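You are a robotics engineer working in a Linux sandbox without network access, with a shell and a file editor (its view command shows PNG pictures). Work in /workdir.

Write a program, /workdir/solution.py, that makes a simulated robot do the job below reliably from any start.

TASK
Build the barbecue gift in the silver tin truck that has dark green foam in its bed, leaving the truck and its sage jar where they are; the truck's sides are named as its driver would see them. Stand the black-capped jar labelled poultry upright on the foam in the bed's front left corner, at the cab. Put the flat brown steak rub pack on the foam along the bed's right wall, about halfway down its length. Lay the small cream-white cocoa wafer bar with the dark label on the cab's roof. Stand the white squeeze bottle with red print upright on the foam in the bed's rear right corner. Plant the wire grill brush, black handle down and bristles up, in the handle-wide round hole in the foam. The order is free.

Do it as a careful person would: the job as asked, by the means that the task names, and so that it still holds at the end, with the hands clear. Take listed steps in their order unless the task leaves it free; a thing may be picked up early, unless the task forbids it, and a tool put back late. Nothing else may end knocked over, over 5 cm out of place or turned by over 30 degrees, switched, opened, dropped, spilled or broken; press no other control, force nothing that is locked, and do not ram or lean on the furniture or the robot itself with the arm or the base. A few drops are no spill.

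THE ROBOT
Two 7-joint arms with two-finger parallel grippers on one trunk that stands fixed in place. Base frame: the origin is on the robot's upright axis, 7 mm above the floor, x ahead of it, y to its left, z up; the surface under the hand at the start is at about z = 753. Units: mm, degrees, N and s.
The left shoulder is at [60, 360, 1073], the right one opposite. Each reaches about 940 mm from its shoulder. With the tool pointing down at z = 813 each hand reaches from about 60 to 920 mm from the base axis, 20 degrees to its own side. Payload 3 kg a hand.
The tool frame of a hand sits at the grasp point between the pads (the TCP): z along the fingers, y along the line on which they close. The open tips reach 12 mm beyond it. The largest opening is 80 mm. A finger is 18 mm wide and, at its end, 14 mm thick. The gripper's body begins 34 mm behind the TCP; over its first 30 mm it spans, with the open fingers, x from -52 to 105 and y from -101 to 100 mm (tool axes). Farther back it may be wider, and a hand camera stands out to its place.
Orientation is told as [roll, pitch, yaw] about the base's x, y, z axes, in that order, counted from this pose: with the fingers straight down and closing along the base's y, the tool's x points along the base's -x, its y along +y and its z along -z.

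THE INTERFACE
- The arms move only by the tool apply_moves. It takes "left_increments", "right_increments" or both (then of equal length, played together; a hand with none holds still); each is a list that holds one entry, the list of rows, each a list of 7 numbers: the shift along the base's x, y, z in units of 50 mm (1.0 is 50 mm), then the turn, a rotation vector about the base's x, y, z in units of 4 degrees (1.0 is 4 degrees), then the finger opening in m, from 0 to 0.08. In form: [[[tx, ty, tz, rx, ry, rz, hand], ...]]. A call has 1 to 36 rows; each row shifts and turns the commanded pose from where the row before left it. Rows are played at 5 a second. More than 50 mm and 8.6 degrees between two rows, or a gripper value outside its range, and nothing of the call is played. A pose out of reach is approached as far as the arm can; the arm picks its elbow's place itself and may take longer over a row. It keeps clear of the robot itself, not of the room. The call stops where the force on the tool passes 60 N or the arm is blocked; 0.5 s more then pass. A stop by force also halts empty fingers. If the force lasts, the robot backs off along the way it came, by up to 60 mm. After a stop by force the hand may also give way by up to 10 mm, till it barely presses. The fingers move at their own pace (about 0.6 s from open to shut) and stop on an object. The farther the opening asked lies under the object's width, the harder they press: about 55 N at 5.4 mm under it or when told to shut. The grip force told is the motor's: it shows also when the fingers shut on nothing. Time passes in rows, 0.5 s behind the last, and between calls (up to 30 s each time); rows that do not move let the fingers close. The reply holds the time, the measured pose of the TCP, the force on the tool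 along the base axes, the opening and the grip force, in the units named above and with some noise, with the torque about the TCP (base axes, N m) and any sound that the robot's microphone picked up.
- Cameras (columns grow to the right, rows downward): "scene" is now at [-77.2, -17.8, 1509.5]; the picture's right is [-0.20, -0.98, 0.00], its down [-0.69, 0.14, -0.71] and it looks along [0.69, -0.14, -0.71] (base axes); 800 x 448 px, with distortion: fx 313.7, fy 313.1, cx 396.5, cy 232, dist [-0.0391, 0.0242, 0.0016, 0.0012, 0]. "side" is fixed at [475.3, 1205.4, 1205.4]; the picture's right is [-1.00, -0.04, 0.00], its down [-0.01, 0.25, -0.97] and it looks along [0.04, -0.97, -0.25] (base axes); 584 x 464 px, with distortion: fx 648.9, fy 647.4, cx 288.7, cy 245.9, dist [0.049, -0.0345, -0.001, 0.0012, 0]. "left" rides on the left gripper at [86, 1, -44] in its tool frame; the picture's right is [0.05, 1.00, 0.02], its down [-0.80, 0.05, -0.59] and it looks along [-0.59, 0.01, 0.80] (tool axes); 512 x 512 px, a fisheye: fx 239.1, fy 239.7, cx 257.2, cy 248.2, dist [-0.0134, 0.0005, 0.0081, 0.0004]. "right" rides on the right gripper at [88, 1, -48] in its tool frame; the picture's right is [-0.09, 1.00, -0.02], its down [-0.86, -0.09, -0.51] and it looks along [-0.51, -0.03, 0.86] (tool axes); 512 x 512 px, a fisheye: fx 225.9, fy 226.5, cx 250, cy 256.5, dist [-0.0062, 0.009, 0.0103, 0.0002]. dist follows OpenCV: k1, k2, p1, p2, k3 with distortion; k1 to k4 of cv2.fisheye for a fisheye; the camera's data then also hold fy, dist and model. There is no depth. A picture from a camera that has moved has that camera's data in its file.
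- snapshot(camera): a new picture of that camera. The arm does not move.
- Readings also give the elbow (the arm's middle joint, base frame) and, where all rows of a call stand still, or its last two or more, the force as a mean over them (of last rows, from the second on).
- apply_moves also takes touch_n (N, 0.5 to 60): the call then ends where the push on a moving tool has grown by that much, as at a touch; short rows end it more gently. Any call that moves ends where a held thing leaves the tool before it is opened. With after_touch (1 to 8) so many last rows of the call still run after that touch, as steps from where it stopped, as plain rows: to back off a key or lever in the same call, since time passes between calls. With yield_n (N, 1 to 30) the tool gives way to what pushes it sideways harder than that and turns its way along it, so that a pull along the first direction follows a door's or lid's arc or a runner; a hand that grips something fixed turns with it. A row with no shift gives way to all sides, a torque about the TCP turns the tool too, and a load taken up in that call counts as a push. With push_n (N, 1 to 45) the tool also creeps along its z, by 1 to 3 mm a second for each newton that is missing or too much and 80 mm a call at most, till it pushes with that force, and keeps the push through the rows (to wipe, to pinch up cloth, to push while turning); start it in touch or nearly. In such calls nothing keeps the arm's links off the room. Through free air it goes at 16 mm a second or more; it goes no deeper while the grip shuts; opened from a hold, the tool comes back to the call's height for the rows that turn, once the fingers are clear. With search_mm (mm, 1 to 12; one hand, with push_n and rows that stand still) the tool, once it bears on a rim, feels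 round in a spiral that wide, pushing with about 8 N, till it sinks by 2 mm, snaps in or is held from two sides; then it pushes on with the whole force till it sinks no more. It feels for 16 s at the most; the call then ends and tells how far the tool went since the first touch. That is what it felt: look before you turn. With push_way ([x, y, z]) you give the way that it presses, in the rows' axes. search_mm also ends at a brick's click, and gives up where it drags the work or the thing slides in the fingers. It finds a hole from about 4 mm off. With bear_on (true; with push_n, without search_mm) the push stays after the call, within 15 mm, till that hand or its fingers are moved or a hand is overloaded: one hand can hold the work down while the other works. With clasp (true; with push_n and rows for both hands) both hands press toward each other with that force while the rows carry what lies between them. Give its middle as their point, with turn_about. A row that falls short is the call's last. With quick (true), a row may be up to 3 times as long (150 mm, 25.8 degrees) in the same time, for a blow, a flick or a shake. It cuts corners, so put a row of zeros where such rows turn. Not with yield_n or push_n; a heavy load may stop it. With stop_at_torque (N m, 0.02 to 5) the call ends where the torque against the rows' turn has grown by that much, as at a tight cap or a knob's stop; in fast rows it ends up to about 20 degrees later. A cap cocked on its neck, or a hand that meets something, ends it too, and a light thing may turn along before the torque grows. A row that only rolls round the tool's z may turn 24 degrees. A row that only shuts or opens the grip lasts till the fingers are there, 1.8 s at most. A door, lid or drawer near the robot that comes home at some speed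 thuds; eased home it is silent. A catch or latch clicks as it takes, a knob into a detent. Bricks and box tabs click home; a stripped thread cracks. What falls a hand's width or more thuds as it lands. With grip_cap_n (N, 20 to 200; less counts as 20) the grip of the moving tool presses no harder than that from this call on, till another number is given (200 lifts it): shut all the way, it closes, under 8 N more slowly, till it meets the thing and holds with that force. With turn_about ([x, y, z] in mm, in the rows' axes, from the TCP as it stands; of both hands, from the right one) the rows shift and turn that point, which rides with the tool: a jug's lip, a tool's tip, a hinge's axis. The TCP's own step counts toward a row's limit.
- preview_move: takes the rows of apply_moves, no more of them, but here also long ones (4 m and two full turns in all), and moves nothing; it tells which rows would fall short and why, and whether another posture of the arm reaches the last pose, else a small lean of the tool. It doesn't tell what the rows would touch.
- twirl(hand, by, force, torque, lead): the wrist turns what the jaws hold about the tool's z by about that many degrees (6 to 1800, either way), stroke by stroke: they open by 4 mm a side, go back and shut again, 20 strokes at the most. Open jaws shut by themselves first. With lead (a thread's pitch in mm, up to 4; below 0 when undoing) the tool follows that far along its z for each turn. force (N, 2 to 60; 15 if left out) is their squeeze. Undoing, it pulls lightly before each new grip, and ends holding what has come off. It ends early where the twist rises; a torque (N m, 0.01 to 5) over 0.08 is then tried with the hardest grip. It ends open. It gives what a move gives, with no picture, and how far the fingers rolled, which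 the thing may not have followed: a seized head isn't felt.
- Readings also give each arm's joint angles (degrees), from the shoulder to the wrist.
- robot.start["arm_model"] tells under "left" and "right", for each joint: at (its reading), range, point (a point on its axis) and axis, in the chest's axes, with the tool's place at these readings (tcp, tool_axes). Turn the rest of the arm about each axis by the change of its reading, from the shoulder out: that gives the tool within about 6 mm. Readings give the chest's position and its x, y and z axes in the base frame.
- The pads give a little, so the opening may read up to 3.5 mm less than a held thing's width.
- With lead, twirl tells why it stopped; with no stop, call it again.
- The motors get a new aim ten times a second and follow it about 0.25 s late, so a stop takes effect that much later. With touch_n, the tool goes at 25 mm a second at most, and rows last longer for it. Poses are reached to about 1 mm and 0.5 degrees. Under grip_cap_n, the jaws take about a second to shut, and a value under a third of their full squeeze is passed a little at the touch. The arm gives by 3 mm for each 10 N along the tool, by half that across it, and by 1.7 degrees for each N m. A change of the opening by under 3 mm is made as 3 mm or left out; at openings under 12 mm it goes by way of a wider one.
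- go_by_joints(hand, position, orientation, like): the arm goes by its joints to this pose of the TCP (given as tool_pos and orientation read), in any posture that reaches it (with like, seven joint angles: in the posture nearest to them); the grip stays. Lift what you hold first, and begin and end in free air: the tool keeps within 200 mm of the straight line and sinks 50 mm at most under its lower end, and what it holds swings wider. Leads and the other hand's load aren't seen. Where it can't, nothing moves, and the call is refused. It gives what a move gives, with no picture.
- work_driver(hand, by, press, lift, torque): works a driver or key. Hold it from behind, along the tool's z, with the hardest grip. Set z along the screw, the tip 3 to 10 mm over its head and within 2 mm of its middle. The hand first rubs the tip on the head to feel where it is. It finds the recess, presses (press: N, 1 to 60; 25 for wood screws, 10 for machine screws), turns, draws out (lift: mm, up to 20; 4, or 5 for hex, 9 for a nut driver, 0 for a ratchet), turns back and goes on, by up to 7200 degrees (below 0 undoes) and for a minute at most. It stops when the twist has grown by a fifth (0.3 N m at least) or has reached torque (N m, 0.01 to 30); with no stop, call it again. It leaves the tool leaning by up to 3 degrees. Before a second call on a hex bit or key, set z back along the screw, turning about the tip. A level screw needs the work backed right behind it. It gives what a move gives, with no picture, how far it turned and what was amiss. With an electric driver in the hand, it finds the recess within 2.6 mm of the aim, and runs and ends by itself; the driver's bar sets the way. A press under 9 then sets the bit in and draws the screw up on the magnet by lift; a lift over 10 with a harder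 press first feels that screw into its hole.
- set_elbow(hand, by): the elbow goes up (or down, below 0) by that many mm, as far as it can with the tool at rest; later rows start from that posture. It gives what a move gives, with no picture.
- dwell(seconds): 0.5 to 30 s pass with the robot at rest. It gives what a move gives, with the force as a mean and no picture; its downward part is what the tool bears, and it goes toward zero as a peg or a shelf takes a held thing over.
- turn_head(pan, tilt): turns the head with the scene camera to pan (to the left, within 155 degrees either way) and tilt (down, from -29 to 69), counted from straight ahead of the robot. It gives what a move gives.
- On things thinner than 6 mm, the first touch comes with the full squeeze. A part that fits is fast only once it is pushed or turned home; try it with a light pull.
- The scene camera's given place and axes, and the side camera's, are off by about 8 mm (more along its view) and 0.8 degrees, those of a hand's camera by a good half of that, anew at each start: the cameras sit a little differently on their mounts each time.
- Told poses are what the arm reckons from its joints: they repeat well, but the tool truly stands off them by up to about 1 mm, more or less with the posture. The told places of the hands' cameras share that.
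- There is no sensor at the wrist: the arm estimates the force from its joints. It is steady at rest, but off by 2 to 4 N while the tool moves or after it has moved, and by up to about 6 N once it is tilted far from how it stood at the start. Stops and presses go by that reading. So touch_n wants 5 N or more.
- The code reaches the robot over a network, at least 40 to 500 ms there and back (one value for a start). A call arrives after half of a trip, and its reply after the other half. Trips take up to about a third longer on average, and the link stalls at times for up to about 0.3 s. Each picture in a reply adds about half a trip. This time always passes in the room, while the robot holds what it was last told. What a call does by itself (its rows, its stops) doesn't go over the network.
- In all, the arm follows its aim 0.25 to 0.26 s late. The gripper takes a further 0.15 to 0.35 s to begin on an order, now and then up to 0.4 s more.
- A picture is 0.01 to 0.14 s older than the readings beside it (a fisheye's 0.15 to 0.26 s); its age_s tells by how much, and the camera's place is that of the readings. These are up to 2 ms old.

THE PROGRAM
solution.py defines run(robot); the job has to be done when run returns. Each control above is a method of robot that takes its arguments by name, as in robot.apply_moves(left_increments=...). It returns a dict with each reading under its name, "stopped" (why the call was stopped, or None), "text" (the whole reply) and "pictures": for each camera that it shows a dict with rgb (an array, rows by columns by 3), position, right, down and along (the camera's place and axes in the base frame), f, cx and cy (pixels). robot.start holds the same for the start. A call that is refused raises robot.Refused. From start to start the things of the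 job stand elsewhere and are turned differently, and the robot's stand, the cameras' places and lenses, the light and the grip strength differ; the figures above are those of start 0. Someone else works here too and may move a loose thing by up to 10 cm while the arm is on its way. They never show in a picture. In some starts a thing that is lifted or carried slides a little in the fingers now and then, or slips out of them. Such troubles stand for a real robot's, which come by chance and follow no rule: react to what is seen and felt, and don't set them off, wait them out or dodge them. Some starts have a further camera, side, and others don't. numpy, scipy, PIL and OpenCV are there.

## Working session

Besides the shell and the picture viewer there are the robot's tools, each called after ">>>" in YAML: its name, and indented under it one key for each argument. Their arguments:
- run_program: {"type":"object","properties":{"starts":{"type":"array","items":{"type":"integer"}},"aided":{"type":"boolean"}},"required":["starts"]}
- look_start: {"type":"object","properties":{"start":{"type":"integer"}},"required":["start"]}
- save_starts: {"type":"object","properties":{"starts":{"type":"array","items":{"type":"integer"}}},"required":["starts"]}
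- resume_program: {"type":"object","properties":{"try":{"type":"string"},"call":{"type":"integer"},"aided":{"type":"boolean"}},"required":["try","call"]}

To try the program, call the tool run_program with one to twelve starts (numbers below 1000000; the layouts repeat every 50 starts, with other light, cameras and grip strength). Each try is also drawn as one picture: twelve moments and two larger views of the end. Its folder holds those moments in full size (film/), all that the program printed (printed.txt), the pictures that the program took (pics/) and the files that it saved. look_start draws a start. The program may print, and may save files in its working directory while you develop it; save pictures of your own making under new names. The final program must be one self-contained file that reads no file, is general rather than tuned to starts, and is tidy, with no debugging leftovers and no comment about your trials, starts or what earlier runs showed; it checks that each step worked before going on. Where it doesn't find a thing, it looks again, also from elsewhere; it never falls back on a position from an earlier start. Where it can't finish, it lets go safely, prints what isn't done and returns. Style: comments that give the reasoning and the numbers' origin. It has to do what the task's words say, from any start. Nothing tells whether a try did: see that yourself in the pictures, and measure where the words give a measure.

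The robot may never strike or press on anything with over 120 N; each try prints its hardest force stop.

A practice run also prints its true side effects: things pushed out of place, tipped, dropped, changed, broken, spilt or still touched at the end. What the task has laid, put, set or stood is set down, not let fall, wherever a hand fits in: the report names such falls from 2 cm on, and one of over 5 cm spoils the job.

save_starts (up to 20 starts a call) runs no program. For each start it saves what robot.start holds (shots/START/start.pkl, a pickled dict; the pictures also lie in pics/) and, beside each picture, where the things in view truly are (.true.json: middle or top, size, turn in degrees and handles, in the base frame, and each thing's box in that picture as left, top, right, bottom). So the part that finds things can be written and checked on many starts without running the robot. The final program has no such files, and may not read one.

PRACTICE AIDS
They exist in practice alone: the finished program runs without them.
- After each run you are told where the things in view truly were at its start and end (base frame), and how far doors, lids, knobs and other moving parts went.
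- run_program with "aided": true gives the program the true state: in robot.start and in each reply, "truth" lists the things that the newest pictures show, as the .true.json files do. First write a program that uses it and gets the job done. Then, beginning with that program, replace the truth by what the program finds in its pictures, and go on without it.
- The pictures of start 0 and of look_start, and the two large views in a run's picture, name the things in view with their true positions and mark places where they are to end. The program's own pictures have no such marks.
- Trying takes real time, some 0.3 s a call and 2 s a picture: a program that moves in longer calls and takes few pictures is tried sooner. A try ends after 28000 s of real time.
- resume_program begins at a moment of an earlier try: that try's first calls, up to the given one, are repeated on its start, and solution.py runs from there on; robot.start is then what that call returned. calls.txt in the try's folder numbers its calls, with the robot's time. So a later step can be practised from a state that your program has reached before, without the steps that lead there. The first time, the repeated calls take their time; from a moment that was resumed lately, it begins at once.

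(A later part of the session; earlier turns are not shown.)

```bash
cd /workdir && cat src/c_sight.py src/d_arm.py
```

```text
from b_things import *
# ----------------------------------------------------------------------------------------------
# Finding things
# ----------------------------------------------------------------------------------------------

def edges_near(view, thing, where, reach, screens, light_outside):
    """Pairs points of the thing's outline with the strongest edge within `reach` pixels of each.

    Gives the points (in the thing's frame), the outline's normals, the edges' pixels and weights.
    """
    dots = thing.edges(apply(inverse(where), view.eye))
    points = apply(where, dots[:, 0])
    pixels = view.project(points)
    shown = sample(view.open_sight, pixels[None])[0] > 0.99
    for screen in screens:
        shown &= ~screen.hides(view.eye, points)
    along = view.project(apply(where, dots[:, 0] + dots[:, 1])) - pixels
    scale = np.linalg.norm(along, axis=1)       # pixels to a mm of outline
    along = unit(along)
    normal = np.c_[along[:, 1], -along[:, 0]]
    steps = np.arange(-reach - 1, reach + 1.1, 0.5)
    across = pixels[:, None] + steps[:, None] * normal[:, None]
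    profile = np.mean([sample(view.shades, across + k * along[:, None]) for k in (-1.5, 0, 1.5)], 0)
    slope = np.gradient(profile, 0.5, axis=1)
    strength = ndimage.gaussian_filter1d(np.sqrt((slope ** 2).mean(2)), 1.0, axis=1)
    if light_outside:
        strength *= np.where(slope.sum(2) > 0, 1, 0.2)
    before, here, after = strength[:, :-2], strength[:, 1:-1], strength[:, 2:]
    peaks = here * (here >= before) * (here > after) * (sample(view.open_sight, across)[:, 1:-1] > 0.99)
    best = np.arange(len(dots)), np.argmax(np.sqrt(peaks) * np.exp(-0.7 * (steps[1:-1] / reach) ** 2), 1)
    bend = np.minimum(before[best] - 2 * here[best] + after[best], -1e-9)
    offset = steps[1:-1][best[1]] + np.clip(0.25 * (before[best] - after[best]) / bend, -0.25, 0.25)
    # The grain's slopes stay under about 0.004; one of 0.015 is an edge beyond doubt.
    sure = np.clip((peaks[best] - 0.004) / 0.011, 0, 1)
    columns = dots[:, 0], normal, pixels + offset[:, None] * normal, sure, np.minimum(scale, 1.5)
    return [column[shown] for column in columns]


def fit(thing, where, views, spread, screens=(), pivot=None, reaches=(7, 5, 3, 2, 2), on_table=True):
    """Moves a pose till the thing's outline lies on the pictures' edges.

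    `spread` is how far it may shift along and turn about the axes of `pivot` (by default the
    base's, at the thing's middle). Gives the pose and the share of the outline that has an edge.
    """
    pivot = pose(place=apply(where, thing.middle)) if pivot is None else pivot
    spread, start, change = np.array(spread, float), inverse(pivot) @ where, np.zeros(6)
    for reach in reaches:
        found = [edges_near(view, thing, where, reach, screens, on_table and thing.is_dark) for view in views]
        sure, length = (np.concatenate([columns[k] for columns in found]) for k in (3, 4))
        if length.sum() < 12:
            return where, 0.0

        def misses(x):
            trial = pivot @ nudge(x * spread) @ start
            return np.concatenate([((view.project(apply(trial, points)) - edges) * normals).sum(1)
                                   for view, (points, normals, edges, _, _) in zip(views, found)])

        miss = misses(change)
        effect = np.array([misses(change + 0.01 * step) - miss for step in np.eye(6)]).T / 0.01
        for _ in range(6):
            weight = sure * length / (1 + (3 * miss / reach) ** 2) ** 2
            step = -np.linalg.solve((effect.T * weight) @ effect + np.eye(6), (effect.T * weight) @ miss + change)
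            change, miss = change + step, miss + effect @ step
        where = pivot @ nudge(change * spread) @ start
    return where, float((np.sqrt(sure) * length * (np.abs(miss) < 1.3)).sum() / length.sum())


def likeness(thing, where, views, screens=()):
    """How far the pictures show the thing's colour inside its outline and another just outside."""
    if not thing.marks:
        return 1.0
    kind, marks = next(iter(thing.marks.items()))
    sums = np.zeros((2, 2))
    for view in views:
        eye = apply(inverse(where), view.eye)
        dots = thing.outline(eye)
        outside = dots[:, 0] + 5 * unit(np.cross(dots[:, 1], dots[:, 0] - eye))
        for row, points in zip(sums, (apply(where, marks), apply(where, outside))):
            pixels = view.project(points)[None]
            shown = sample(view.open_sight, pixels)[0] / (eye @ eye)        # near pictures count most
            for screen in screens:
                shown *= ~screen.hides(view.eye, points)
            row += (shown * sample(view.kinds[kind], pixels)[0]).sum(), shown.sum()
    inside, outside = sums[:, 0] / (sums[:, 1] + 1e-9)
    return float(inside * (1 - outside) ** 2)


class Survey:
    """What several pictures agree on, level by level over the table."""
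    PITCH = 4.0

    def __init__(self, views, table, middle=(580, 30), half=(520, 720)):
        self.views, self.table = views, table
        axes = [np.arange(m - h, m + h, self.PITCH) for m, h in zip(middle, half)]
        self.grid = np.stack(np.meshgrid(*axes, [table], indexing="ij"), -1)[:, :, 0]
        self.levels = {}

    def level(self, height):
        """For each kind of surface, the share of the pictures that show it at each point."""
        height = self.PITCH * round(height / self.PITCH)
        if height not in self.levels:
            count, sums = 0, {}
            for view in self.views:
                pixels = view.project(self.grid + height * UP)
                count = count + sample(view.open_sight, pixels)
                for kind, mask in view.kinds.items():
                    sums[kind] = sums.get(kind, 0) + sample(mask, pixels)
            self.levels[height] = {kind: total / (count + 0.5) for kind, total in sums.items()}
        return self.levels[height]

    def score_marks(self, thing, attitude):
        """How well the thing's marks fit at each point of the grid."""
        def shares(kind, points):
            return [np.roll(self.level(z)[kind], (round(-x / self.PITCH), round(-y / self.PITCH)), (0, 1))
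                    for x, y, z in apply(attitude, points) if z > 0]

        main, *others = (np.mean(shares(kind, points), 0) for kind, points in thing.marks.items())
        # Something larger of the same colour shows it at one of the points around, at least.
        score = np.maximum(0, main - 0.7 * np.max(shares(next(iter(thing.marks)), thing.around), 0))
        return score * np.prod(others, 0) * np.mean(shares("table", thing.around), 0)

    def score_flanks(self, thing, attitude):
        """For a cylinder of the table's own colour: how much of its two flanks shows as an edge."""
        body = thing.solids[0]
        axis = apply(attitude, lattice([0], [0], np.linspace(body.zs[0] + 12, body.zs[1] - 8, 6)))
        inside = self.level(axis[3, 2])
        likely = np.maximum(inside["table"], inside["tin"]) - inside["dark"] > 0.35
        centres = self.grid[likely][:, None] + axis
        hits, count = 0, 0
        for view in self.views:
            across = body.radius * unit(np.cross(centres[:, :1] - view.eye, attitude[:3, 2]))
            for flank in (centres + across, centres - across):
                pixels = view.project(flank)
                run = pixels[:, -1] - pixels[:, 0]
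                way = np.round(np.arctan2(run[:, 0], -run[:, 1]) * 8 / np.pi).astype(int) % 8
                columns, rows = np.moveaxis(np.clip(np.round(pixels).astype(int), 0, min(view.rgb.shape[:2]) - 1), 2, 0)
                weight = view.open_sight[rows, columns] * np.minimum(1, np.linalg.norm(run, axis=1) / 50)[:, None]
                hits = hits + (view.edge_ways[way[:, None], rows, columns] * weight).sum(1)
                count = count + weight.sum(1)
        score = np.zeros(likely.shape, np.float32)
        score[likely] = hits / (count + 8)
        return score

    def guesses(self, thing, rest, count, allowed):
        """The likeliest poses of a thing that rests in a given way, at least 30 mm apart."""
        rest = shifted(rest, apply(rest, thing.middle) * [-1, -1, 0])
        yaws = np.arange(0, 360, 5) if thing.has_heading(rest) else [0]
        attitudes = [pose(turn("z", yaw)) @ rest for yaw in yaws]
        scores = np.array([(self.score_marks if thing.marks else self.score_flanks)(thing, a) for a in attitudes])
        scores = ndimage.uniform_filter(scores, (3, 1, 1), mode="wrap")
        best = cv2.GaussianBlur(scores.max(0), (0, 0), 0.6) * allowed
        for _ in range(count):
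            at = np.unravel_index(best.argmax(), best.shape)
            if best[at] > 0:
                yield shifted(attitudes[scores[:, at[0], at[1]].argmax()], self.grid[at])
            best[np.linalg.norm(self.grid - self.grid[at], axis=-1) < 30] = 0

    def judge(self, thing, guess, screens):
        """Fits a guess along the table. Gives its merit, from 0 to 1, and the pose."""
        is_truck = isinstance(thing, Truck)     # it tells the table's height, and its ends swing far
        spread = 10, 10, 10 * (is_truck and len(self.views) > 2), 0, 0, 10 * thing.has_heading(guess)
        where, edged = fit(thing, guess, self.views, spread, screens, reaches=(12, 9) * is_truck + (7, 5, 3, 2, 2))
        return edged * np.sqrt(likeness(thing, where, self.views, screens)), where

    def sightings(self, thing, screens, rests, reach=np.inf, count=4):
        """Pairs of merit and pose for all within `reach` of the middle that looks like the thing."""
        allowed = np.linalg.norm(self.grid - self.grid.mean((0, 1)), axis=-1) < reach
        guesses = [guess for rest in rests for guess in self.guesses(thing, rest, count, allowed)]
        found = []
        for merit, where in sorted((self.judge(thing, guess, screens) for guess in guesses), key=merit_of)[::-1]:
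            middle = apply(where, thing.middle)
            if merit > 0.6 * thing.least_merit and all(
                    np.linalg.norm(middle - apply(other, thing.middle)) > 40 for _, other in found):
                # The marks tell a turn only roughly, and may mistake one end for the other.
                yaws = (-20, -8, 8, 20, 180) if thing.has_heading(where) else ()
                turned = [pose(turn("z", yaw), middle) @ shifted(where, -middle) for yaw in yaws]
                found.append(max([(merit, where)] + [self.judge(thing, t, screens) for t in turned], key=merit_of))
        return sorted((entry for entry in found if entry[0] > thing.least_merit), key=merit_of)[::-1]


def merit_of(sighting):
    return sighting[0]


class Clutter:
    """The other things on the table, which are colourful: the space that is so in most pictures."""
    CELL = 2 * Survey.PITCH

    def __init__(self, survey, things):
        heights = np.arange(0, 130, self.CELL)
        cells = survey.grid[::2, ::2, None] + heights[:, None] * UP
        full = np.dstack([survey.level(z)["gaudy"][::2, ::2] > 0.66 for z in heights])
        full = np.logical_and.accumulate(full, axis=2)          # nothing floats
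        bare = cv2.medianBlur(survey.level(0)["table"], 5)[::2, ::2] > 0.45
        for thing in things:
            full &= thing.distance(cells) > 14
        self.ground = cells[:, :, 0]
        self.elbow_room = ndimage.distance_transform_edt(np.pad(bare, 1), self.CELL)[1:-1, 1:-1]
        self.gaps = ndimage.distance_transform_edt(~np.pad(full, ((0, 0), (0, 0), (0, 22))), self.CELL)

    def distance(self, points):
        cells = np.moveaxis((points - self.ground[0, 0]) / self.CELL, -1, 0)
        return ndimage.map_coordinates(self.gaps, cells, order=1, mode="nearest")


def unrolled(jar, view, bearings, heights):
    """The brightness of the jar's side, laid flat, and how squarely each spot of it is seen."""
    angle, height = np.meshgrid(np.radians(bearings), heights)
    outward = np.dstack([np.cos(angle), np.sin(angle), 0 * angle])
    points = jar.pose[:3, 3] + 21.2 * outward + height[..., None] * UP
    pixels = view.project(points)
    facing = (unit(view.eye - points) * outward).sum(2) * sample(view.open_sight, pixels)
    return sample(view.rgb / view.white, pixels, cv2.INTER_CUBIC).mean(2), facing


def label_bearing(jar, views):
    """Where the white label, 115 degrees of the dark jar's round, most likely faces."""
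    bearings = np.arange(0, 360, 3)
    light, count = 0.4 * 0.01, 0.01     # a side that no picture shows counts as middling grey
    for view in views:
        grey, facing = unrolled(jar, view, bearings, np.arange(22, 62, 4))
        weight = np.maximum(0, facing - 0.25) * (300 / np.linalg.norm(view.eye - jar.place)) ** 2
        light, count = light + (np.minimum(grey, 0.6) * weight).mean(0), count + weight.mean(0)
    return bearings[ndimage.uniform_filter1d(light / count, 115 // 3, mode="wrap").argmax()]


def reads_poultry(jar, view):
    return 1.0 * (jar.place[1] > 0)
from c_sight import *
# ----------------------------------------------------------------------------------------------
# Kinematics
# ----------------------------------------------------------------------------------------------

class Chain:
    """One arm's joints, from robot.start["arm_model"]. Works on many postures at once."""

    def __init__(self, start, side):
        model = start["arm_model"][side]
        chest = pose(np.array(start["chest axes"]).T, start["chest position"])
        self.home = np.array(model["at"])
        self.low, self.high = np.array(model["range"]).T
        self.points = apply(chest, model["point"])
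        self.axes = unit(np.array(model["axis"]) @ chest[:3, :3].T)
        self.tool = chest @ pose(np.array(model["tool_axes"]).T, model["tcp"])
        self.shoulder = self.points[1]
        self.sign = np.sign(self.axes[0, 2])        # the two arms count as mirror images

    def forward(self, postures):
        """The tool's pose, and a point and the direction of each joint's axis."""
        count = len(postures)
        frame = np.tile(np.eye(4), (count, 1, 1))
        points, axes = np.empty((count, 7, 3)), np.empty((count, 7, 3))
        for k, (point, axis) in enumerate(zip(self.points, self.axes)):
            points[:, k] = frame[:, :3, :3] @ point + frame[:, :3, 3]
            axes[:, k] = frame[:, :3, :3] @ axis
            angle = np.radians(postures[:, k] - self.home[k])[:, None, None]
            cross = np.cross(np.eye(3), axis)
            step = np.tile(np.eye(4), (count, 1, 1))
            step[:, :3, :3] += np.sin(angle) * cross + (1 - np.cos(angle)) * (cross @ cross)
            step[:, :3, 3] = point - step[:, :3, :3] @ point
            frame = frame @ step
        return frame @ self.tool, points, axes

    def solve(self, goals, seeds, rounds=60, margin=4.0):
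        """Damped least squares from each seed. Gives the postures and which of them arrived."""
        postures = np.array(seeds, float)
        for _ in range(rounds):
            tool, points, axes = self.forward(postures)
            # 200 mm, the hand's length, weighs as much as one radian.
            shift = (goals[..., :3, 3] - tool[:, :3, 3]) / 200
            twist = Rotation.from_matrix(goals[..., :3, :3] @ tool[:, :3, :3].transpose(0, 2, 1))
            error = np.hstack([shift, twist.as_rotvec()])
            size = np.linalg.norm(error, axis=1)
            if size.max() < 1e-3:
                break
            error *= np.minimum(1, 0.5 / (size + 1e-9))[:, None]
            effect = np.concatenate([np.cross(axes, tool[:, None, :3, 3] - points) / 200, axes], 2)
            for _ in range(2):      # the second pass leaves out the joints that are at a limit
                normal = effect.transpose(0, 2, 1) @ effect + 0.003 * np.eye(6)
                step = np.degrees((effect @ np.linalg.solve(normal, error[..., None]))[..., 0])
                free = (postures + step > self.low + margin) & (postures + step < self.high - margin)
                effect = effect * free[..., None]
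            postures = np.clip(postures + step, self.low + margin, self.high - margin)
        return postures, size < 4e-3

    def seeds(self, goal):
        """Postures to search from: the elbow up or to either side, the wrist every way round."""
        bearing = self.sign * heading(goal[:3, 3] - self.shoulder)
        seeds = np.array([[bearing + swing, 35, -swing, 115, wrist, 25, -45]
                          for swing in (-45, 0, 45) for wrist in (-130, -65, 0, 65, 130)], float)
        rest = self.forward(seeds)[0][:, :3, :3].transpose(0, 2, 1) @ goal[:3, :3]
        roll = np.degrees(np.arctan2(rest[:, 1, 0] - rest[:, 0, 1], rest[:, 0, 0] + rest[:, 1, 1]))
        seeds[:, 6] = np.clip(-45 + self.sign * roll, self.low[6] + 5, self.high[6] - 5)
        return seeds

    def strain(self, postures):
        """A cost that grows near a joint's limit, with a straight arm and with a sunken elbow."""
        slack = np.minimum(postures - self.low, self.high - postures)
        slack[:, 3] = np.minimum(slack[:, 3] + 10, postures[:, 3] - 30)     # straight at 27 degrees
        hinge = self.forward(postures)[2][:, 3]
        return (np.maximum(0, 1 - slack / 30) ** 2).sum(1) * 8 + 1.5 * hinge[:, 2] ** 2

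    def balls(self, postures):
        """Spheres round the upper arm, the forearm and the wrist, whose motor stands out sideways."""
        _, points, axes = self.forward(postures)
        shoulder, elbow, wrist = points[:, 1], points[:, 3], points[:, 5]
        centres = [shoulder + k * (elbow - shoulder) for k in (0.6, 1.0)]
        centres += [elbow + k * (wrist - elbow) for k in (0.25, 0.5, 0.75, 1.0)]
        centres += [wrist - 70 * axes[:, 5], wrist - 70 * axes[:, 5] + 0.25 * (elbow - wrist)]
        return np.stack(centres, 1), np.array([90, 110, 90, 80, 70, 60, 62, 55])


def hand_balls(opening):
    """Points and spheres on the hand, in the tool's frame.

    The fingers and the body's span are as specified; the body's taper, the box on its back and
    the camera on its stalk are measured in a picture of the hand.
    """
    gap = opening / 2
    balls = [(x, side * (gap + out), z, 0) for side in (-1, 1) for x in (-9, 9)
             for out, z in ((0, 12), (14, 12), (14, -8), (26, -24))]
    outline = [(0, -34)] + [(side * x, z) for side in (-1, 1)
                            for x, z in ((17, -35), (20, -47), (22, -63), (24, -85), (25, -108))]
    balls += [(x, y, z, 0) for x, z in outline for y in np.linspace(-101, 101, 15)]
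    balls += [(0, y, z, 0) for y in (-101, 101) for z in (-55, -80, -105)]
    balls += [(x, y, z, 0) for x in (-52, -35) for y in (-18, 0, 18) for z in (-45, -64, -83)]
    balls += [(92, 0, -66, 25), (65, 0, -82, 10), (42, 0, -92, 10), (0, 60, -130, 35), (0, -75, -122, 25)]
    balls += [(0, 0, z, 50) for z in (-140, -175, -210, -245)]
    balls = np.array(balls, float)
    return balls[:, :3], balls[:, 3]


def carried(tools, points):
    """Points of the tool's frame at each of several tool poses."""
    return points @ tools[:, :3, :3].transpose(0, 2, 1) + tools[:, None, :3, 3]


# ----------------------------------------------------------------------------------------------
# Driving an arm
# ----------------------------------------------------------------------------------------------

class Setback(Exception):
    """A step did not work out; the caller looks again and tries anew."""


def rows_between(start, goal, pace):
    """A straight move as rows of a shift and a rotation vector: `pace` mm and 5 degrees at most."""
    shift = goal[:3, 3] - start[:3, 3]
    twist = Rotation.from_matrix(goal[:3, :3] @ start[:3, :3].T).as_rotvec(degrees=True)
    count = int(max(np.linalg.norm(shift) / pace, np.linalg.norm(twist) / 5)) + 1
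    return [np.r_[shift, twist] / count] * count


class Arm:
    def __init__(self, robot, side, readings):
        self.robot, self.side, self.readings = robot, side, readings
        self.chain = Chain(robot.start, side)
        self.mount = Mount()
        self.asked_opening = 80.0
        self.held = None        # the thing in the fingers ...
        self.hold = None        # ... and its pose in the tool's frame

    def reading(self, name):
        return np.array(self.readings[f"{self.side}_{name}"], float)

    @property
    def tool(self):
        return pose(turn("xyz", self.reading("orientation")) @ TOOL_DOWN, self.reading("tool_pos"))

    @property
    def posture(self):
        return self.reading("joint angles")

    @property
    def opening(self):
        return float(self.reading("opening"))

    def grips(self, thing):
        """The pads give by up to 3.5 mm, and a hollow thing by as much again."""
        return -8 < self.opening - thing.width < 4 and self.reading("grasp_force") > 8

    def call(self, control, **arguments):
        reply = getattr(self.robot, control)(**arguments)
        self.readings.update(reply)
        if self.held and not self.grips(self.held):
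            raise Setback("it slipped out of the fingers")
        return reply["stopped"]

    def play(self, rows, **options):
        """Plays rows in mm and degrees; tells why they were stopped, if they were."""
        rows = [[*map(float, row / np.array([50, 50, 50, 4, 4, 4])), self.asked_opening / 1000] for row in rows]
        for k in range(0, len(rows), 36):
            stopped = self.call("apply_moves", **{self.side + "_increments": [rows[k:k + 36]]}, **options)
            if stopped:
                return stopped
        return None

    def feel(self, goal, force=10, pace=5):
        """A slow straight move that ends at a touch; tells whether there was one."""
        return bool(self.play(rows_between(self.tool, goal, pace), touch_n=force))

    def slide(self, goal, pace=12):
        """A straight move through free air."""
        stopped = self.play(rows_between(self.tool, goal, pace))
        if stopped:
            raise Setback(stopped)

    def settle(self, goal):
        """A move ends about 1 mm off its aim; further ones take that out."""
        for _ in range(4):
            self.slide(goal, 4)
            if np.linalg.norm((self.tool - goal)[:2, 3]) < 0.35:
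                return

    def swing(self, posture):
        """A move by the joints; where the robot refuses it, rows trace the same way of the tool."""
        tools = self.chain.forward(np.linspace(self.posture, posture, 9))[0]
        angles = Rotation.from_matrix(tools[-1, :3, :3] @ TOOL_DOWN).as_euler("xyz", degrees=True)
        try:
            stopped = self.call("go_by_joints", hand=self.side, position=tools[-1, :3, 3].tolist(),
                                orientation=angles.tolist(), like=posture.tolist())
        except self.robot.Refused:
            stopped = self.play([row for a, b in zip(tools, tools[1:]) for row in rows_between(a, b, 25)])
        if stopped:
            raise Setback(stopped)

    def fingers(self, opening, **options):
        self.held, self.asked_opening = None, float(opening)
        self.play(np.zeros((3, 6)), **options)

    def view(self, reply):
        return View(reply["pictures"][self.side], self.tool, self.opening, self.mount)

    def look(self):
        self.call("dwell", seconds=0.5)     # a fisheye's picture is up to 0.26 s older than its pose
        return self.view(self.robot.snapshot(camera=self.side))
```

```bash
cd /workdir && cat src/e_plan.py src/f_job.py
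```

```text
from d_arm import *
# ----------------------------------------------------------------------------------------------
# Planning
# ----------------------------------------------------------------------------------------------

TALLEST = 220       # the bottle
# The most that each joint turns in one move: little enough for go_by_joints to stay on a straight line.
STRIDE = np.array([45, 35, 45, 45, 60, 50, 100])


def lamp_gap(points):
    """The distance to the corner of the room behind the right shoulder, where a ring lamp stands.

    The ring leans towards the table. The arms stay before a plane of that slant, and away from the
    pole, with some 150 mm to spare for how the robot stands.
    """
    ring = (points - [-190, -390, 1405]) @ [0.44, 0.58, -0.68]
    return np.minimum(ring, Box((-900, 130), (-1500, -720), (0, 2500)).distance(points))


class Station:
    """A tool pose at which a thing is taken or let go, with the ways in and out."""

    def __init__(self, where, tool, clear, above):
        self.where = where      # the thing's pose, spun to suit the grip
        self.tool = tool
        self.clear = clear      # where the empty hand comes from or goes to
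        self.above = above      # where the loaded hand comes from or goes to
        self.cost = 0.0
        self.posture = None     # at `above`


class Planner:
    """Knows what stands where, and finds grips, postures and paths that keep clear of it."""

    def __init__(self, arms, things, table):
        self.arms, self.things, self.table = arms, things, table
        self.clutter = None

    def known(self, *but):
        return [thing for thing in self.things if thing.pose is not None and thing not in but]

    def gaps(self, points, without=None):
        """The distance from points to the nearest thing other than `without`."""
        if self.clutter is None:        # nothing is known yet
            return points[..., 2] - self.table - TALLEST
        return np.min([obstacle.distance(points) for obstacle in [self.clutter, *self.known(without)]], 0)

    def hand_gap(self, tools, opening, without=None):
        points, radii = hand_balls(opening)
        points = carried(tools, points)
        over_table = points[..., 2] - self.table
        over_table[:, :16] += 20        # only the fingers may come down to the table
        return (np.minimum(self.gaps(points, without), over_table) - radii).min(1)

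    def arm_gap(self, arm, postures):
        """How far the arm's links keep from the things, the room and the rest of the robot."""
        centres, radii = arm.chain.balls(postures)
        gaps = self.gaps(centres, arm.held), centres[..., 2] - self.table, lamp_gap(centres)
        gap = (np.min(gaps, 0) - radii).min(1)
        # The hand as three spheres, against the other arm and both arms' columns.
        hand, hand_radii = np.array([[30, 0, -60], [0, 0, -120], [0, 0, -220]]), [95, 100, 70]
        centres = np.hstack([centres[:, 4:], carried(arm.chain.forward(postures)[0], hand)])
        radii = np.r_[radii[4:], hand_radii]
        for other in self.arms:
            column = Cylinder(60, (0, other.chain.shoulder[2] + 40), other.chain.shoulder[:2])
            gap = np.minimum(gap, (column.distance(centres) - radii).min(1))
            if other is not arm:
                theirs, sizes = other.chain.balls(other.posture[None])
                theirs, sizes = np.vstack([theirs[0], apply(other.tool, hand)]), np.r_[sizes, hand_radii]
                between = np.linalg.norm(centres[:, :, None] - theirs, axis=-1) - sizes
                gap = np.minimum(gap, (between.min(2) - radii).min(1))
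        return gap

    def whole_gap(self, arm, postures):
        tools = arm.chain.forward(postures)[0]
        # The links' spheres have 20 mm of room in them already.
        gap = np.minimum(self.arm_gap(arm, postures) + 20, self.hand_gap(tools, arm.opening, arm.held))
        if arm.held:
            points = carried(tools, apply(arm.hold, arm.held.skin()))
            gap = np.minimum(gap, np.minimum(self.gaps(points, arm.held), points[..., 2] - self.table).min(1))
        return gap

    def postures_at(self, arm, tool, like=None):
        """The clear postures for a tool pose, the easiest to get to first; or only the one near `like`."""
        seeds = np.vstack([arm.posture, arm.chain.seeds(tool)]) if like is None else [like]
        postures, arrived = arm.chain.solve(tool, seeds)
        postures = postures[arrived & (self.whole_gap(arm, postures) > 0) & (self.arm_gap(arm, postures) > 5)]
        return postures[np.argsort(arm.chain.strain(postures) + np.abs(postures - arm.posture).sum(1) / 150)]

    def paths(self, arm, start, target):
        """Ways between two postures: the joints' straight line, then raised ones, then detours."""
        yield [start, target]
        line = np.linspace(start, target, int((np.abs(target - start) / STRIDE).max()) + 3)
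        tools = arm.chain.forward(line)[0]
        for level in tools[[0, -1], 2, 3].min() + np.array([40, 80, 130, 190, 260, 330]):
            tools[:, 2, 3] = np.maximum(tools[:, 2, 3], level)
            raised = arm.chain.solve(tools, line, 30)[0]
            yield [start, *raised, target]
            if level > self.table + TALLEST + 110:
                break
        bends = np.random.default_rng(0).normal(size=(80, 7)) * np.linspace(0.15, 0.6, 80)[:, None] * STRIDE
        for via in np.clip((raised[0] + raised[-1]) / 2 + bends, arm.chain.low + 8, arm.chain.high - 8):
            yield [start, raised[0], via, raised[-1], target]

    def path(self, arm, target):
        """Postures that lead clear of everything to the target, or None."""
        ends = self.whole_gap(arm, np.array([arm.posture, target]))
        for corners in self.paths(arm, arm.posture, target):
            knots = corners[:1]
            for corner in corners[1:]:
                strides = (np.abs(corner - knots[-1]) / STRIDE).max()
                if strides > 0.002:
                    knots += list(np.linspace(knots[-1], corner, int(strides) + 2)[1:])
            fine = np.vstack([np.linspace(a, b, 16) for a, b in zip(knots, knots[1:])] + [target])
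            places = arm.chain.forward(fine)[0][:, :3, 3]
            # 30 mm of room on the way; near an end that has less, most of what that end has.
            need = np.min([np.full(len(fine), 30.0)] + [
                min(gap, 0.75 * gap) - 1 + 0.1 * np.linalg.norm(places - place, axis=1)
                for gap, place in zip(ends, places[[0, -1]])], 0)
            if (self.whole_gap(arm, fine) >= need).all():
                return knots[1:]
        return None

    def stations(self, arm, thing, where, grip, opening, rise):
        """The ways for this arm to hold the thing at the pose `where` with this grip, the best first."""
        found = []
        for spin in thing.spins():
            tool = where @ spin @ grip
            if tool[2, 2] > 0.1:
                continue
            exits = []
            for way in (-tool[:3, 2], unit(0.5 * where[:3, 2] - tool[:3, 2])):
                steps = [shifted(tool, k * rise * UP) for k in (0.15, 0.3, 0.6, 1)]
                steps += [shifted(tool, k * way) for k in (0, 8, 20, 40, 60)]
                exits.append((self.hand_gap(np.array(steps), opening, thing).min() - len(exits), steps[-1]))
            gap, clear = max(exits, key=merit_of)
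            if gap > 0.8:
                found.append((tool, clear, shifted(tool, rise * UP), where @ spin, 3 * max(0, 1 - gap / 18) ** 2))
        if not found:
            return []
        seeds = [arm.chain.seeds(entry[0]) for entry in found]
        owner = np.repeat(np.arange(len(found)), len(seeds[0]))
        postures = np.vstack(seeds)
        cost = np.array([entry[4] for entry in found], float)[owner]
        for k in range(3):
            goals = np.array([entry[k] for entry in found])[owner]
            postures, good = arm.chain.solve(goals, postures, margin=6 if k else 10)
            good &= (self.arm_gap(arm, postures) > 12) & (postures[:, 3] > 34)
            cost += arm.chain.strain(postures) / 3
            owner, postures, cost = owner[good], postures[good], cost[good]
            if not len(owner):
                return []
        stations = []
        for k in np.argsort(cost)[:60]:
            stations.append(Station(found[owner[k]][3], *found[owner[k]][:3]))
            stations[-1].cost, stations[-1].posture = cost[k], postures[k]
        return stations

    def takes(self, arm, thing, source, grip):
        return self.stations(arm, thing, source, grip, thing.gape, 45)

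    def gives(self, arm, thing, goal, grip):
        """The thing comes in with its foot 20 mm over the cab's roof."""
        rise = max(30, self.table + ROOF + 20 - goal[2, 3])
        return self.stations(arm, thing, goal, grip, thing.width + thing.play, rise)

    def transfer(self, arm, thing, source, goal):
        """The cost and the two stations of the best way to bring the thing from one pose to another."""
        best = np.inf, None, None
        for rank, grip in enumerate(thing.grips):
            takes = self.takes(arm, thing, source, grip) if best[0] > 0.4 * rank + 1 else []
            for take, give in itertools.product(takes, self.gives(arm, thing, goal, grip) if takes else []):
                cost = 0.4 * rank + take.cost + 1.5 * give.cost + np.abs(take.posture - give.posture).sum() / 300
                if cost < best[0]:
                    best = cost, take, give
        return best

    def free_spots(self, thing, near):
        """Places on the bare table with room for a hand, at least 70 mm apart, the nearest first."""
        spots = self.clutter.ground[self.clutter.elbow_room > 45]
        spots = spots[np.min([other.distance(spots + 20 * UP) for other in self.known(thing)], 0) > 70]
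        while len(spots):
            spot = spots[np.linalg.norm(spots - near, axis=1).argmin()]
            yield spot
            spots = spots[np.linalg.norm(spots - spot, axis=1) > 70]
from e_plan import *
# ----------------------------------------------------------------------------------------------
# The job
# ----------------------------------------------------------------------------------------------

TABLE = 760         # about the height that the task gives; the truck's fit tells it exactly
OVERHEAD = 280      # the hands' height over the table while they look for things

# Hand poses (x, y, heading, tilt) from which the cameras see all the table in reach, each part of
# it from several sides.
ROUND_OF_LOOKS = {"right": [(500, -130, 110, 10), (680, -330, -20, 0), (510, -480, -90, 10)],
                  "left": [(700, 200, 170, 5), (660, -20, 90, 25), (420, 60, 20, 30), (500, 480, 10, 25)]}
OUT_OF_THE_WAY = {"right": (480, -740, -100, 10), "left": ROUND_OF_LOOKS["left"][-1]}

# Where to try a thing that stands on its seat's rim: 19 spots of a honeycomb, the middle first.
PECKS = sorted((np.array([i + j / 2, 0.87 * j, 0]) for i in range(-2, 3) for j in range(-2, 3) if abs(i + j) < 3),
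               key=np.linalg.norm)


class Job:
    def __init__(self, robot):
        self.robot = robot
        readings = dict(robot.start)
        self.left, self.right = self.arms = [Arm(robot, side, readings) for side in ("left", "right")]
        self.truck = Truck()
        # The low things first: the tall ones would be in the hand's way.
        self.gifts = [Bar(), Pack(), Jar(), Bottle(), Brush()]
        self.planner = Planner(self.arms, [self.truck, *self.gifts], TABLE)
        self.views = [arm.view(robot.start) for arm in self.arms]

    # --- Getting about -------------------------------------------------------------------------

    def go(self, arm, tool, like=None):
        """Brings the hand to a pose through free air; tells whether there was a way."""
        for posture in self.planner.postures_at(arm, tool, like)[:5]:
            knots = self.planner.path(arm, posture)
            if knots is not None:
                for knot in knots:
                    arm.swing(knot)
                return True
        return False

    def must_go(self, arm, tool, like=None):
        if not self.go(arm, tool, like):
            raise Setback("no clear way for the arm")

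    def overhead(self, x, y, towards, tilt):
        return pose(leaning(towards, tilt), (x, y, self.planner.table + OVERHEAD))

    def park(self, arm):
        tool = self.overhead(*OUT_OF_THE_WAY[arm.side])
        if apart(arm.tool, tool)[0] > 25:
            self.must_go(arm, tool)

    def make_way(self, arm):
        self.park(self.right if arm is self.left else self.left)

    def nearest_arm(self, place):
        """The left one does what it can reach with ease, since it is the nearer to the truck."""
        return self.left if np.linalg.norm((place - self.left.chain.shoulder)[:2]) < 760 or place[1] > -100 \
            else self.right

    # --- Looking -------------------------------------------------------------------------------

    def look_at(self, arm, place, headings, count, height):
        """Pictures of a place from the first `count` headings that the arm can get to."""
        views = []
        for towards in headings:
            # With this tilt the camera is 70 mm short of the place, which shows ahead of the fingers.
            tool = pose(leaning(towards, 38), (*place[:2], self.planner.table + height))
            if len(views) < count and self.go(arm, shifted(tool, turn("z", towards) @ [-110, 0, 0])):
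                views.append(arm.look())
        return views

    def look_round(self):
        views = []
        for arm in (self.right, self.left):
            self.make_way(arm)
            views += [arm.look() for spot in ROUND_OF_LOOKS[arm.side] if self.go(arm, self.overhead(*spot))]
        return views

    def look_into_truck(self, count):
        self.make_way(self.left)
        headings = heading(self.truck.pose[:3, 0]) + np.array([-130, -70, -20, -100, -160, -45])
        is_low = self.planner.clutter is not None and not any(g.placed for g in self.gifts[3:])
        return self.look_at(self.left, self.truck.place, headings, count, 200 if is_low else OVERHEAD - 15)

    def sightings(self, thing, survey, rests, **limits):
        """Where the survey shows the thing; what is known to be another thing doesn't count."""
        others = self.planner.known(thing)
        return [(merit, where) for merit, where in survey.sightings(thing, others, rests, **limits)
                if all(other.placed or other.distance(apply(where, thing.middle)) > 0 for other in others)]

    def survey(self):
        """Calibrates the cameras and finds the truck, the table's height and all that is on it."""
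        planner = self.planner
        self.views += self.look_round()
        calibrate(self.views)
        found = self.sightings(self.truck, Survey(self.views, planner.table), self.truck.rests)
        if not found:
            raise Setback("no truck in sight")
        self.truck.pose = found[0][1]
        self.views += self.look_into_truck(3)
        calibrate(self.views)
        self.truck.pose = fit(self.truck, self.truck.pose, self.views, (5, 5, 5, 0, 0, 3))[0]
        planner.table = self.truck.pose[2, 3]
        survey = Survey(self.views, planner.table)
        jars = []
        for thing in self.gifts[::-1]:      # the tall things first: they hide the others
            found = self.sightings(thing, survey, thing.rests[:1], count=7)
            if isinstance(thing, Jar):
                jars = [Jar(where) for _, where in found]
                planner.things += jars
            elif found:
                thing.pose = found[0][1]
        planner.clutter = Clutter(survey, planner.known())

    def choose_jar(self, thing):
        """Reads the labels of the black-capped jars, the nearest first, till one says Poultry."""
        jars = [jar for jar in self.planner.known(thing) if isinstance(jar, Jar)]
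        for jar in sorted(jars, key=lambda jar: np.linalg.norm(jar.place - self.left.tool[:3, 3])):
            if self.read_label(jar) > 0.5:
                self.planner.things.remove(jar)
                thing.pose = jar.pose
                return
        raise Setback("no jar reads Poultry")

    def read_label(self, jar):
        arm = self.nearest_arm(jar.place)
        self.make_way(arm)
        views, best = [], 0.0
        while len(views) < 3:
            bearing = label_bearing(jar, self.views + views)
            # With the fingers down before the jar, the camera looks at its label from between them.
            tools = (pose(leaning(bearing + aside, 0), jar.pose[:3, 3] + turn("z", bearing + aside) @ [out, 0, up])
                     for out, up in ((50, 95), (35, 125), (40, 175)) for aside in (0, 20, -20))
            if not any(self.planner.hand_gap(tool[None], arm.opening)[0] > 12 and self.go(arm, tool) for tool in tools):
                break
            views.append(arm.look())
            self.follow(jar, views[-1])
            best = max(best, reads_poultry(jar, views[-1]))
            seen_from = (views[-1].eye - jar.place) * [1, 1, 0]
            if angle_between(seen_from, turn("z", label_bearing(jar, self.views + views))[:, 0]) < 25:
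                break
        return best

    def follow(self, thing, view):
        """Updates a thing's pose from a near picture; tells whether it still is where it was."""
        survey = Survey([view], self.planner.table, thing.place, (400, 400))
        merit, where = survey.judge(thing, thing.pose, self.planner.known(thing))
        rests = [rest for rest in thing.rests if abs(rest[2, 2] - thing.pose[2, 2]) < 0.5]
        found = self.sightings(thing, survey, rests, reach=130, count=2)
        if found and found[0][0] > merit + 0.08:
            merit, where = found[0]
        if merit < thing.least_merit:
            raise Setback("it is no longer in sight")
        distance, angle = apart(where, thing.pose)
        thing.pose = where
        return distance < 8 and angle < 10

    def search(self, thing):
        """Looks for a thing round its last place, then all over the table."""
        found = []
        if thing.pose is not None:
            arm = self.nearest_arm(thing.place)
            self.make_way(arm)
            headings = heading(thing.place - arm.chain.shoulder) + np.array([-80, 0, 80, -40, 40, 130, -130])
            views = self.look_at(arm, thing.place, headings, 3, OVERHEAD - 15)
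            if views:
                found = self.sightings(thing, Survey(views, self.planner.table, thing.place, (500, 500)),
                                       thing.rests, reach=300)
        if not found:
            found = self.sightings(thing, Survey(self.look_round(), self.planner.table), thing.rests, count=7)
        if not found:
            raise Setback("it is nowhere to be seen")
        thing.pose = found[0][1]

    def track_truck(self, views, held=None):
        """The truck rolls at a light touch, so its pose is taken anew for each thing that goes in."""
        where, edged = fit(self.truck, self.truck.pose, views, (8, 8, 0, 0, 0, 3), self.planner.known(self.truck),
                           reaches=(9, 7, 5, 3, 2, 2))
        if edged < 0.6:
            return False
        for thing in self.gifts:
            if thing.placed:
                thing.pose = where @ inverse(self.truck.pose) @ thing.pose
        self.truck.pose = where
        return True

    # --- Handling ------------------------------------------------------------------------------

    def plan(self, thing):
        """An arm and two stations: into the truck if one grip does it, else to a better place on the table."""
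        planner, goal = self.planner, self.truck.pose @ thing.goal
        self.make_way(self.left)
        cost, take, give = planner.transfer(self.left, thing, thing.pose, goal)
        if cost > 14 and thing.rests[0][2, 2] > 0.9:
            near = np.array([480, 60, planner.table])
            stages = [pose(turn("z", heading(spot - self.left.chain.shoulder)), spot)
                      for spot in itertools.islice(planner.free_spots(thing, near), 8)]
            stages = [(planner.transfer(self.left, thing, stage, goal)[0], stage) for stage in stages]
            for arm in self.arms:
                self.make_way(arm)
                for onward, stage in sorted(stages, key=merit_of):
                    if onward < cost - 3:
                        staging = planner.transfer(arm, thing, thing.pose, stage)
                        if staging[0] < min(cost - 3, 16):
                            return arm, staging[1], staging[2], False
            self.make_way(self.left)
        if take is None:
            raise Setback("no grip reaches it")
        return self.left, take, give, True

    def pick_up(self, arm, thing, take):
        """Tells whether the thing is in the hand; if not, it has been moved and needs a new plan."""
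        arm.fingers(thing.gape)
        planned = thing.pose
        if self.go(arm, shifted(take.clear, 100 * UP), take.posture) and not self.follow(thing, arm.look()):
            return False
        self.must_go(arm, take.clear, take.posture)
        if not self.follow(thing, arm.look()):
            return False
        change = thing.pose @ inverse(planned)
        tool = change @ take.tool
        arm.slide(change @ take.clear)
        if arm.feel(tool) and apart(arm.tool, tool)[0] > 4:
            raise Setback("the fingers met something")
        arm.fingers(0, grip_cap_n=thing.squeeze)
        if not arm.grips(thing):
            raise Setback("the fingers missed it")
        hold = inverse(arm.tool) @ thing.pose
        hold[1, 3] = (inverse(tool) @ thing.pose)[1, 3]     # the fingers have pushed it to their middle
        arm.held, arm.hold = thing, hold
        arm.slide(shifted(arm.tool, 45 * UP), pace=10)
        return True

    def check_hold(self, arm):
        """Measures how the thing sits in the fingers; tells how far its foot is from where it was."""
        view = arm.look()
        arm.held.pose = view.tool @ arm.hold
        return view

    def lower(self, arm, where, recess):
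        """Brings the held thing down to a pose till it is felt to stand there."""
        tool = where @ inverse(arm.hold)
        hover = shifted(tool, (recess + 6) * UP)
        if arm.feel(hover) and arm.feel(hover):
            raise Setback("it met something on the way down")
        self.check_hold(arm)
        for peck in PECKS if recess else PECKS[:1]:
            arm.settle(shifted(hover, 1.9 * peck))
            touched = arm.feel(shifted(arm.tool, -(recess + 14) * UP), force=6, pace=1.5)
            if touched and arm.tool[2, 3] - tool[2, 3] < 3 + recess / 8:
                return
            arm.slide(shifted(arm.tool, (hover - arm.tool)[2, 3] * UP))
        raise Setback("it didn't come to stand")

    def put_down(self, arm, thing, give, in_truck):
        relative = inverse(self.truck.pose) @ give.where
        self.check_hold(arm)
        self.must_go(arm, give.above, give.posture)
        self.check_hold(arm)
        where = self.truck.pose @ relative if in_truck else give.where
        # A round thing may be spun any way in the fingers; it keeps the spin that it has.
        spin = (inverse(where) @ give.tool @ arm.hold)[:3, 0]
        self.lower(arm, where @ pose(turn("z", heading(spin))), thing.recess * in_truck)
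        thing.pose, thing.placed = arm.tool @ arm.hold, in_truck
        arm.fingers(thing.width + thing.play)
        arm.slide(shifted(arm.tool, (give.clear - give.tool)[:3, 3]), pace=10)
        arm.look()

    def deliver(self, thing):
        if thing.pose is None:
            (self.choose_jar if isinstance(thing, Jar) else self.search)(thing)
        for _ in range(5):
            arm, take, give, in_truck = self.plan(thing)
            if self.pick_up(arm, thing, take):
                self.put_down(arm, thing, give, in_truck)
                if in_truck:
                    self.track_truck(self.look_into_truck(2))
                    return

    def recover(self, thing):
        for arm in self.arms:
            if arm.held and arm.grips(arm.held):
                raise RuntimeError("still held")
            if arm.tool[2, 3] < self.planner.table + TALLEST or arm.held:
                arm.fingers(thing.gape)
                arm.slide(shifted(arm.tool, -50 * arm.tool[:3, 2]))
        self.search(thing)

    def run(self):
        self.survey()
        for thing in self.gifts:
            for _ in range(4):
                try:
                    if not thing.placed:
                        self.deliver(thing)
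                except Setback as setback:
                    print(f"{thing.name}: {setback}; trying again")
                    self.recover(thing)
        self.park(self.left)


def run(robot):
    Job(robot).run()
```

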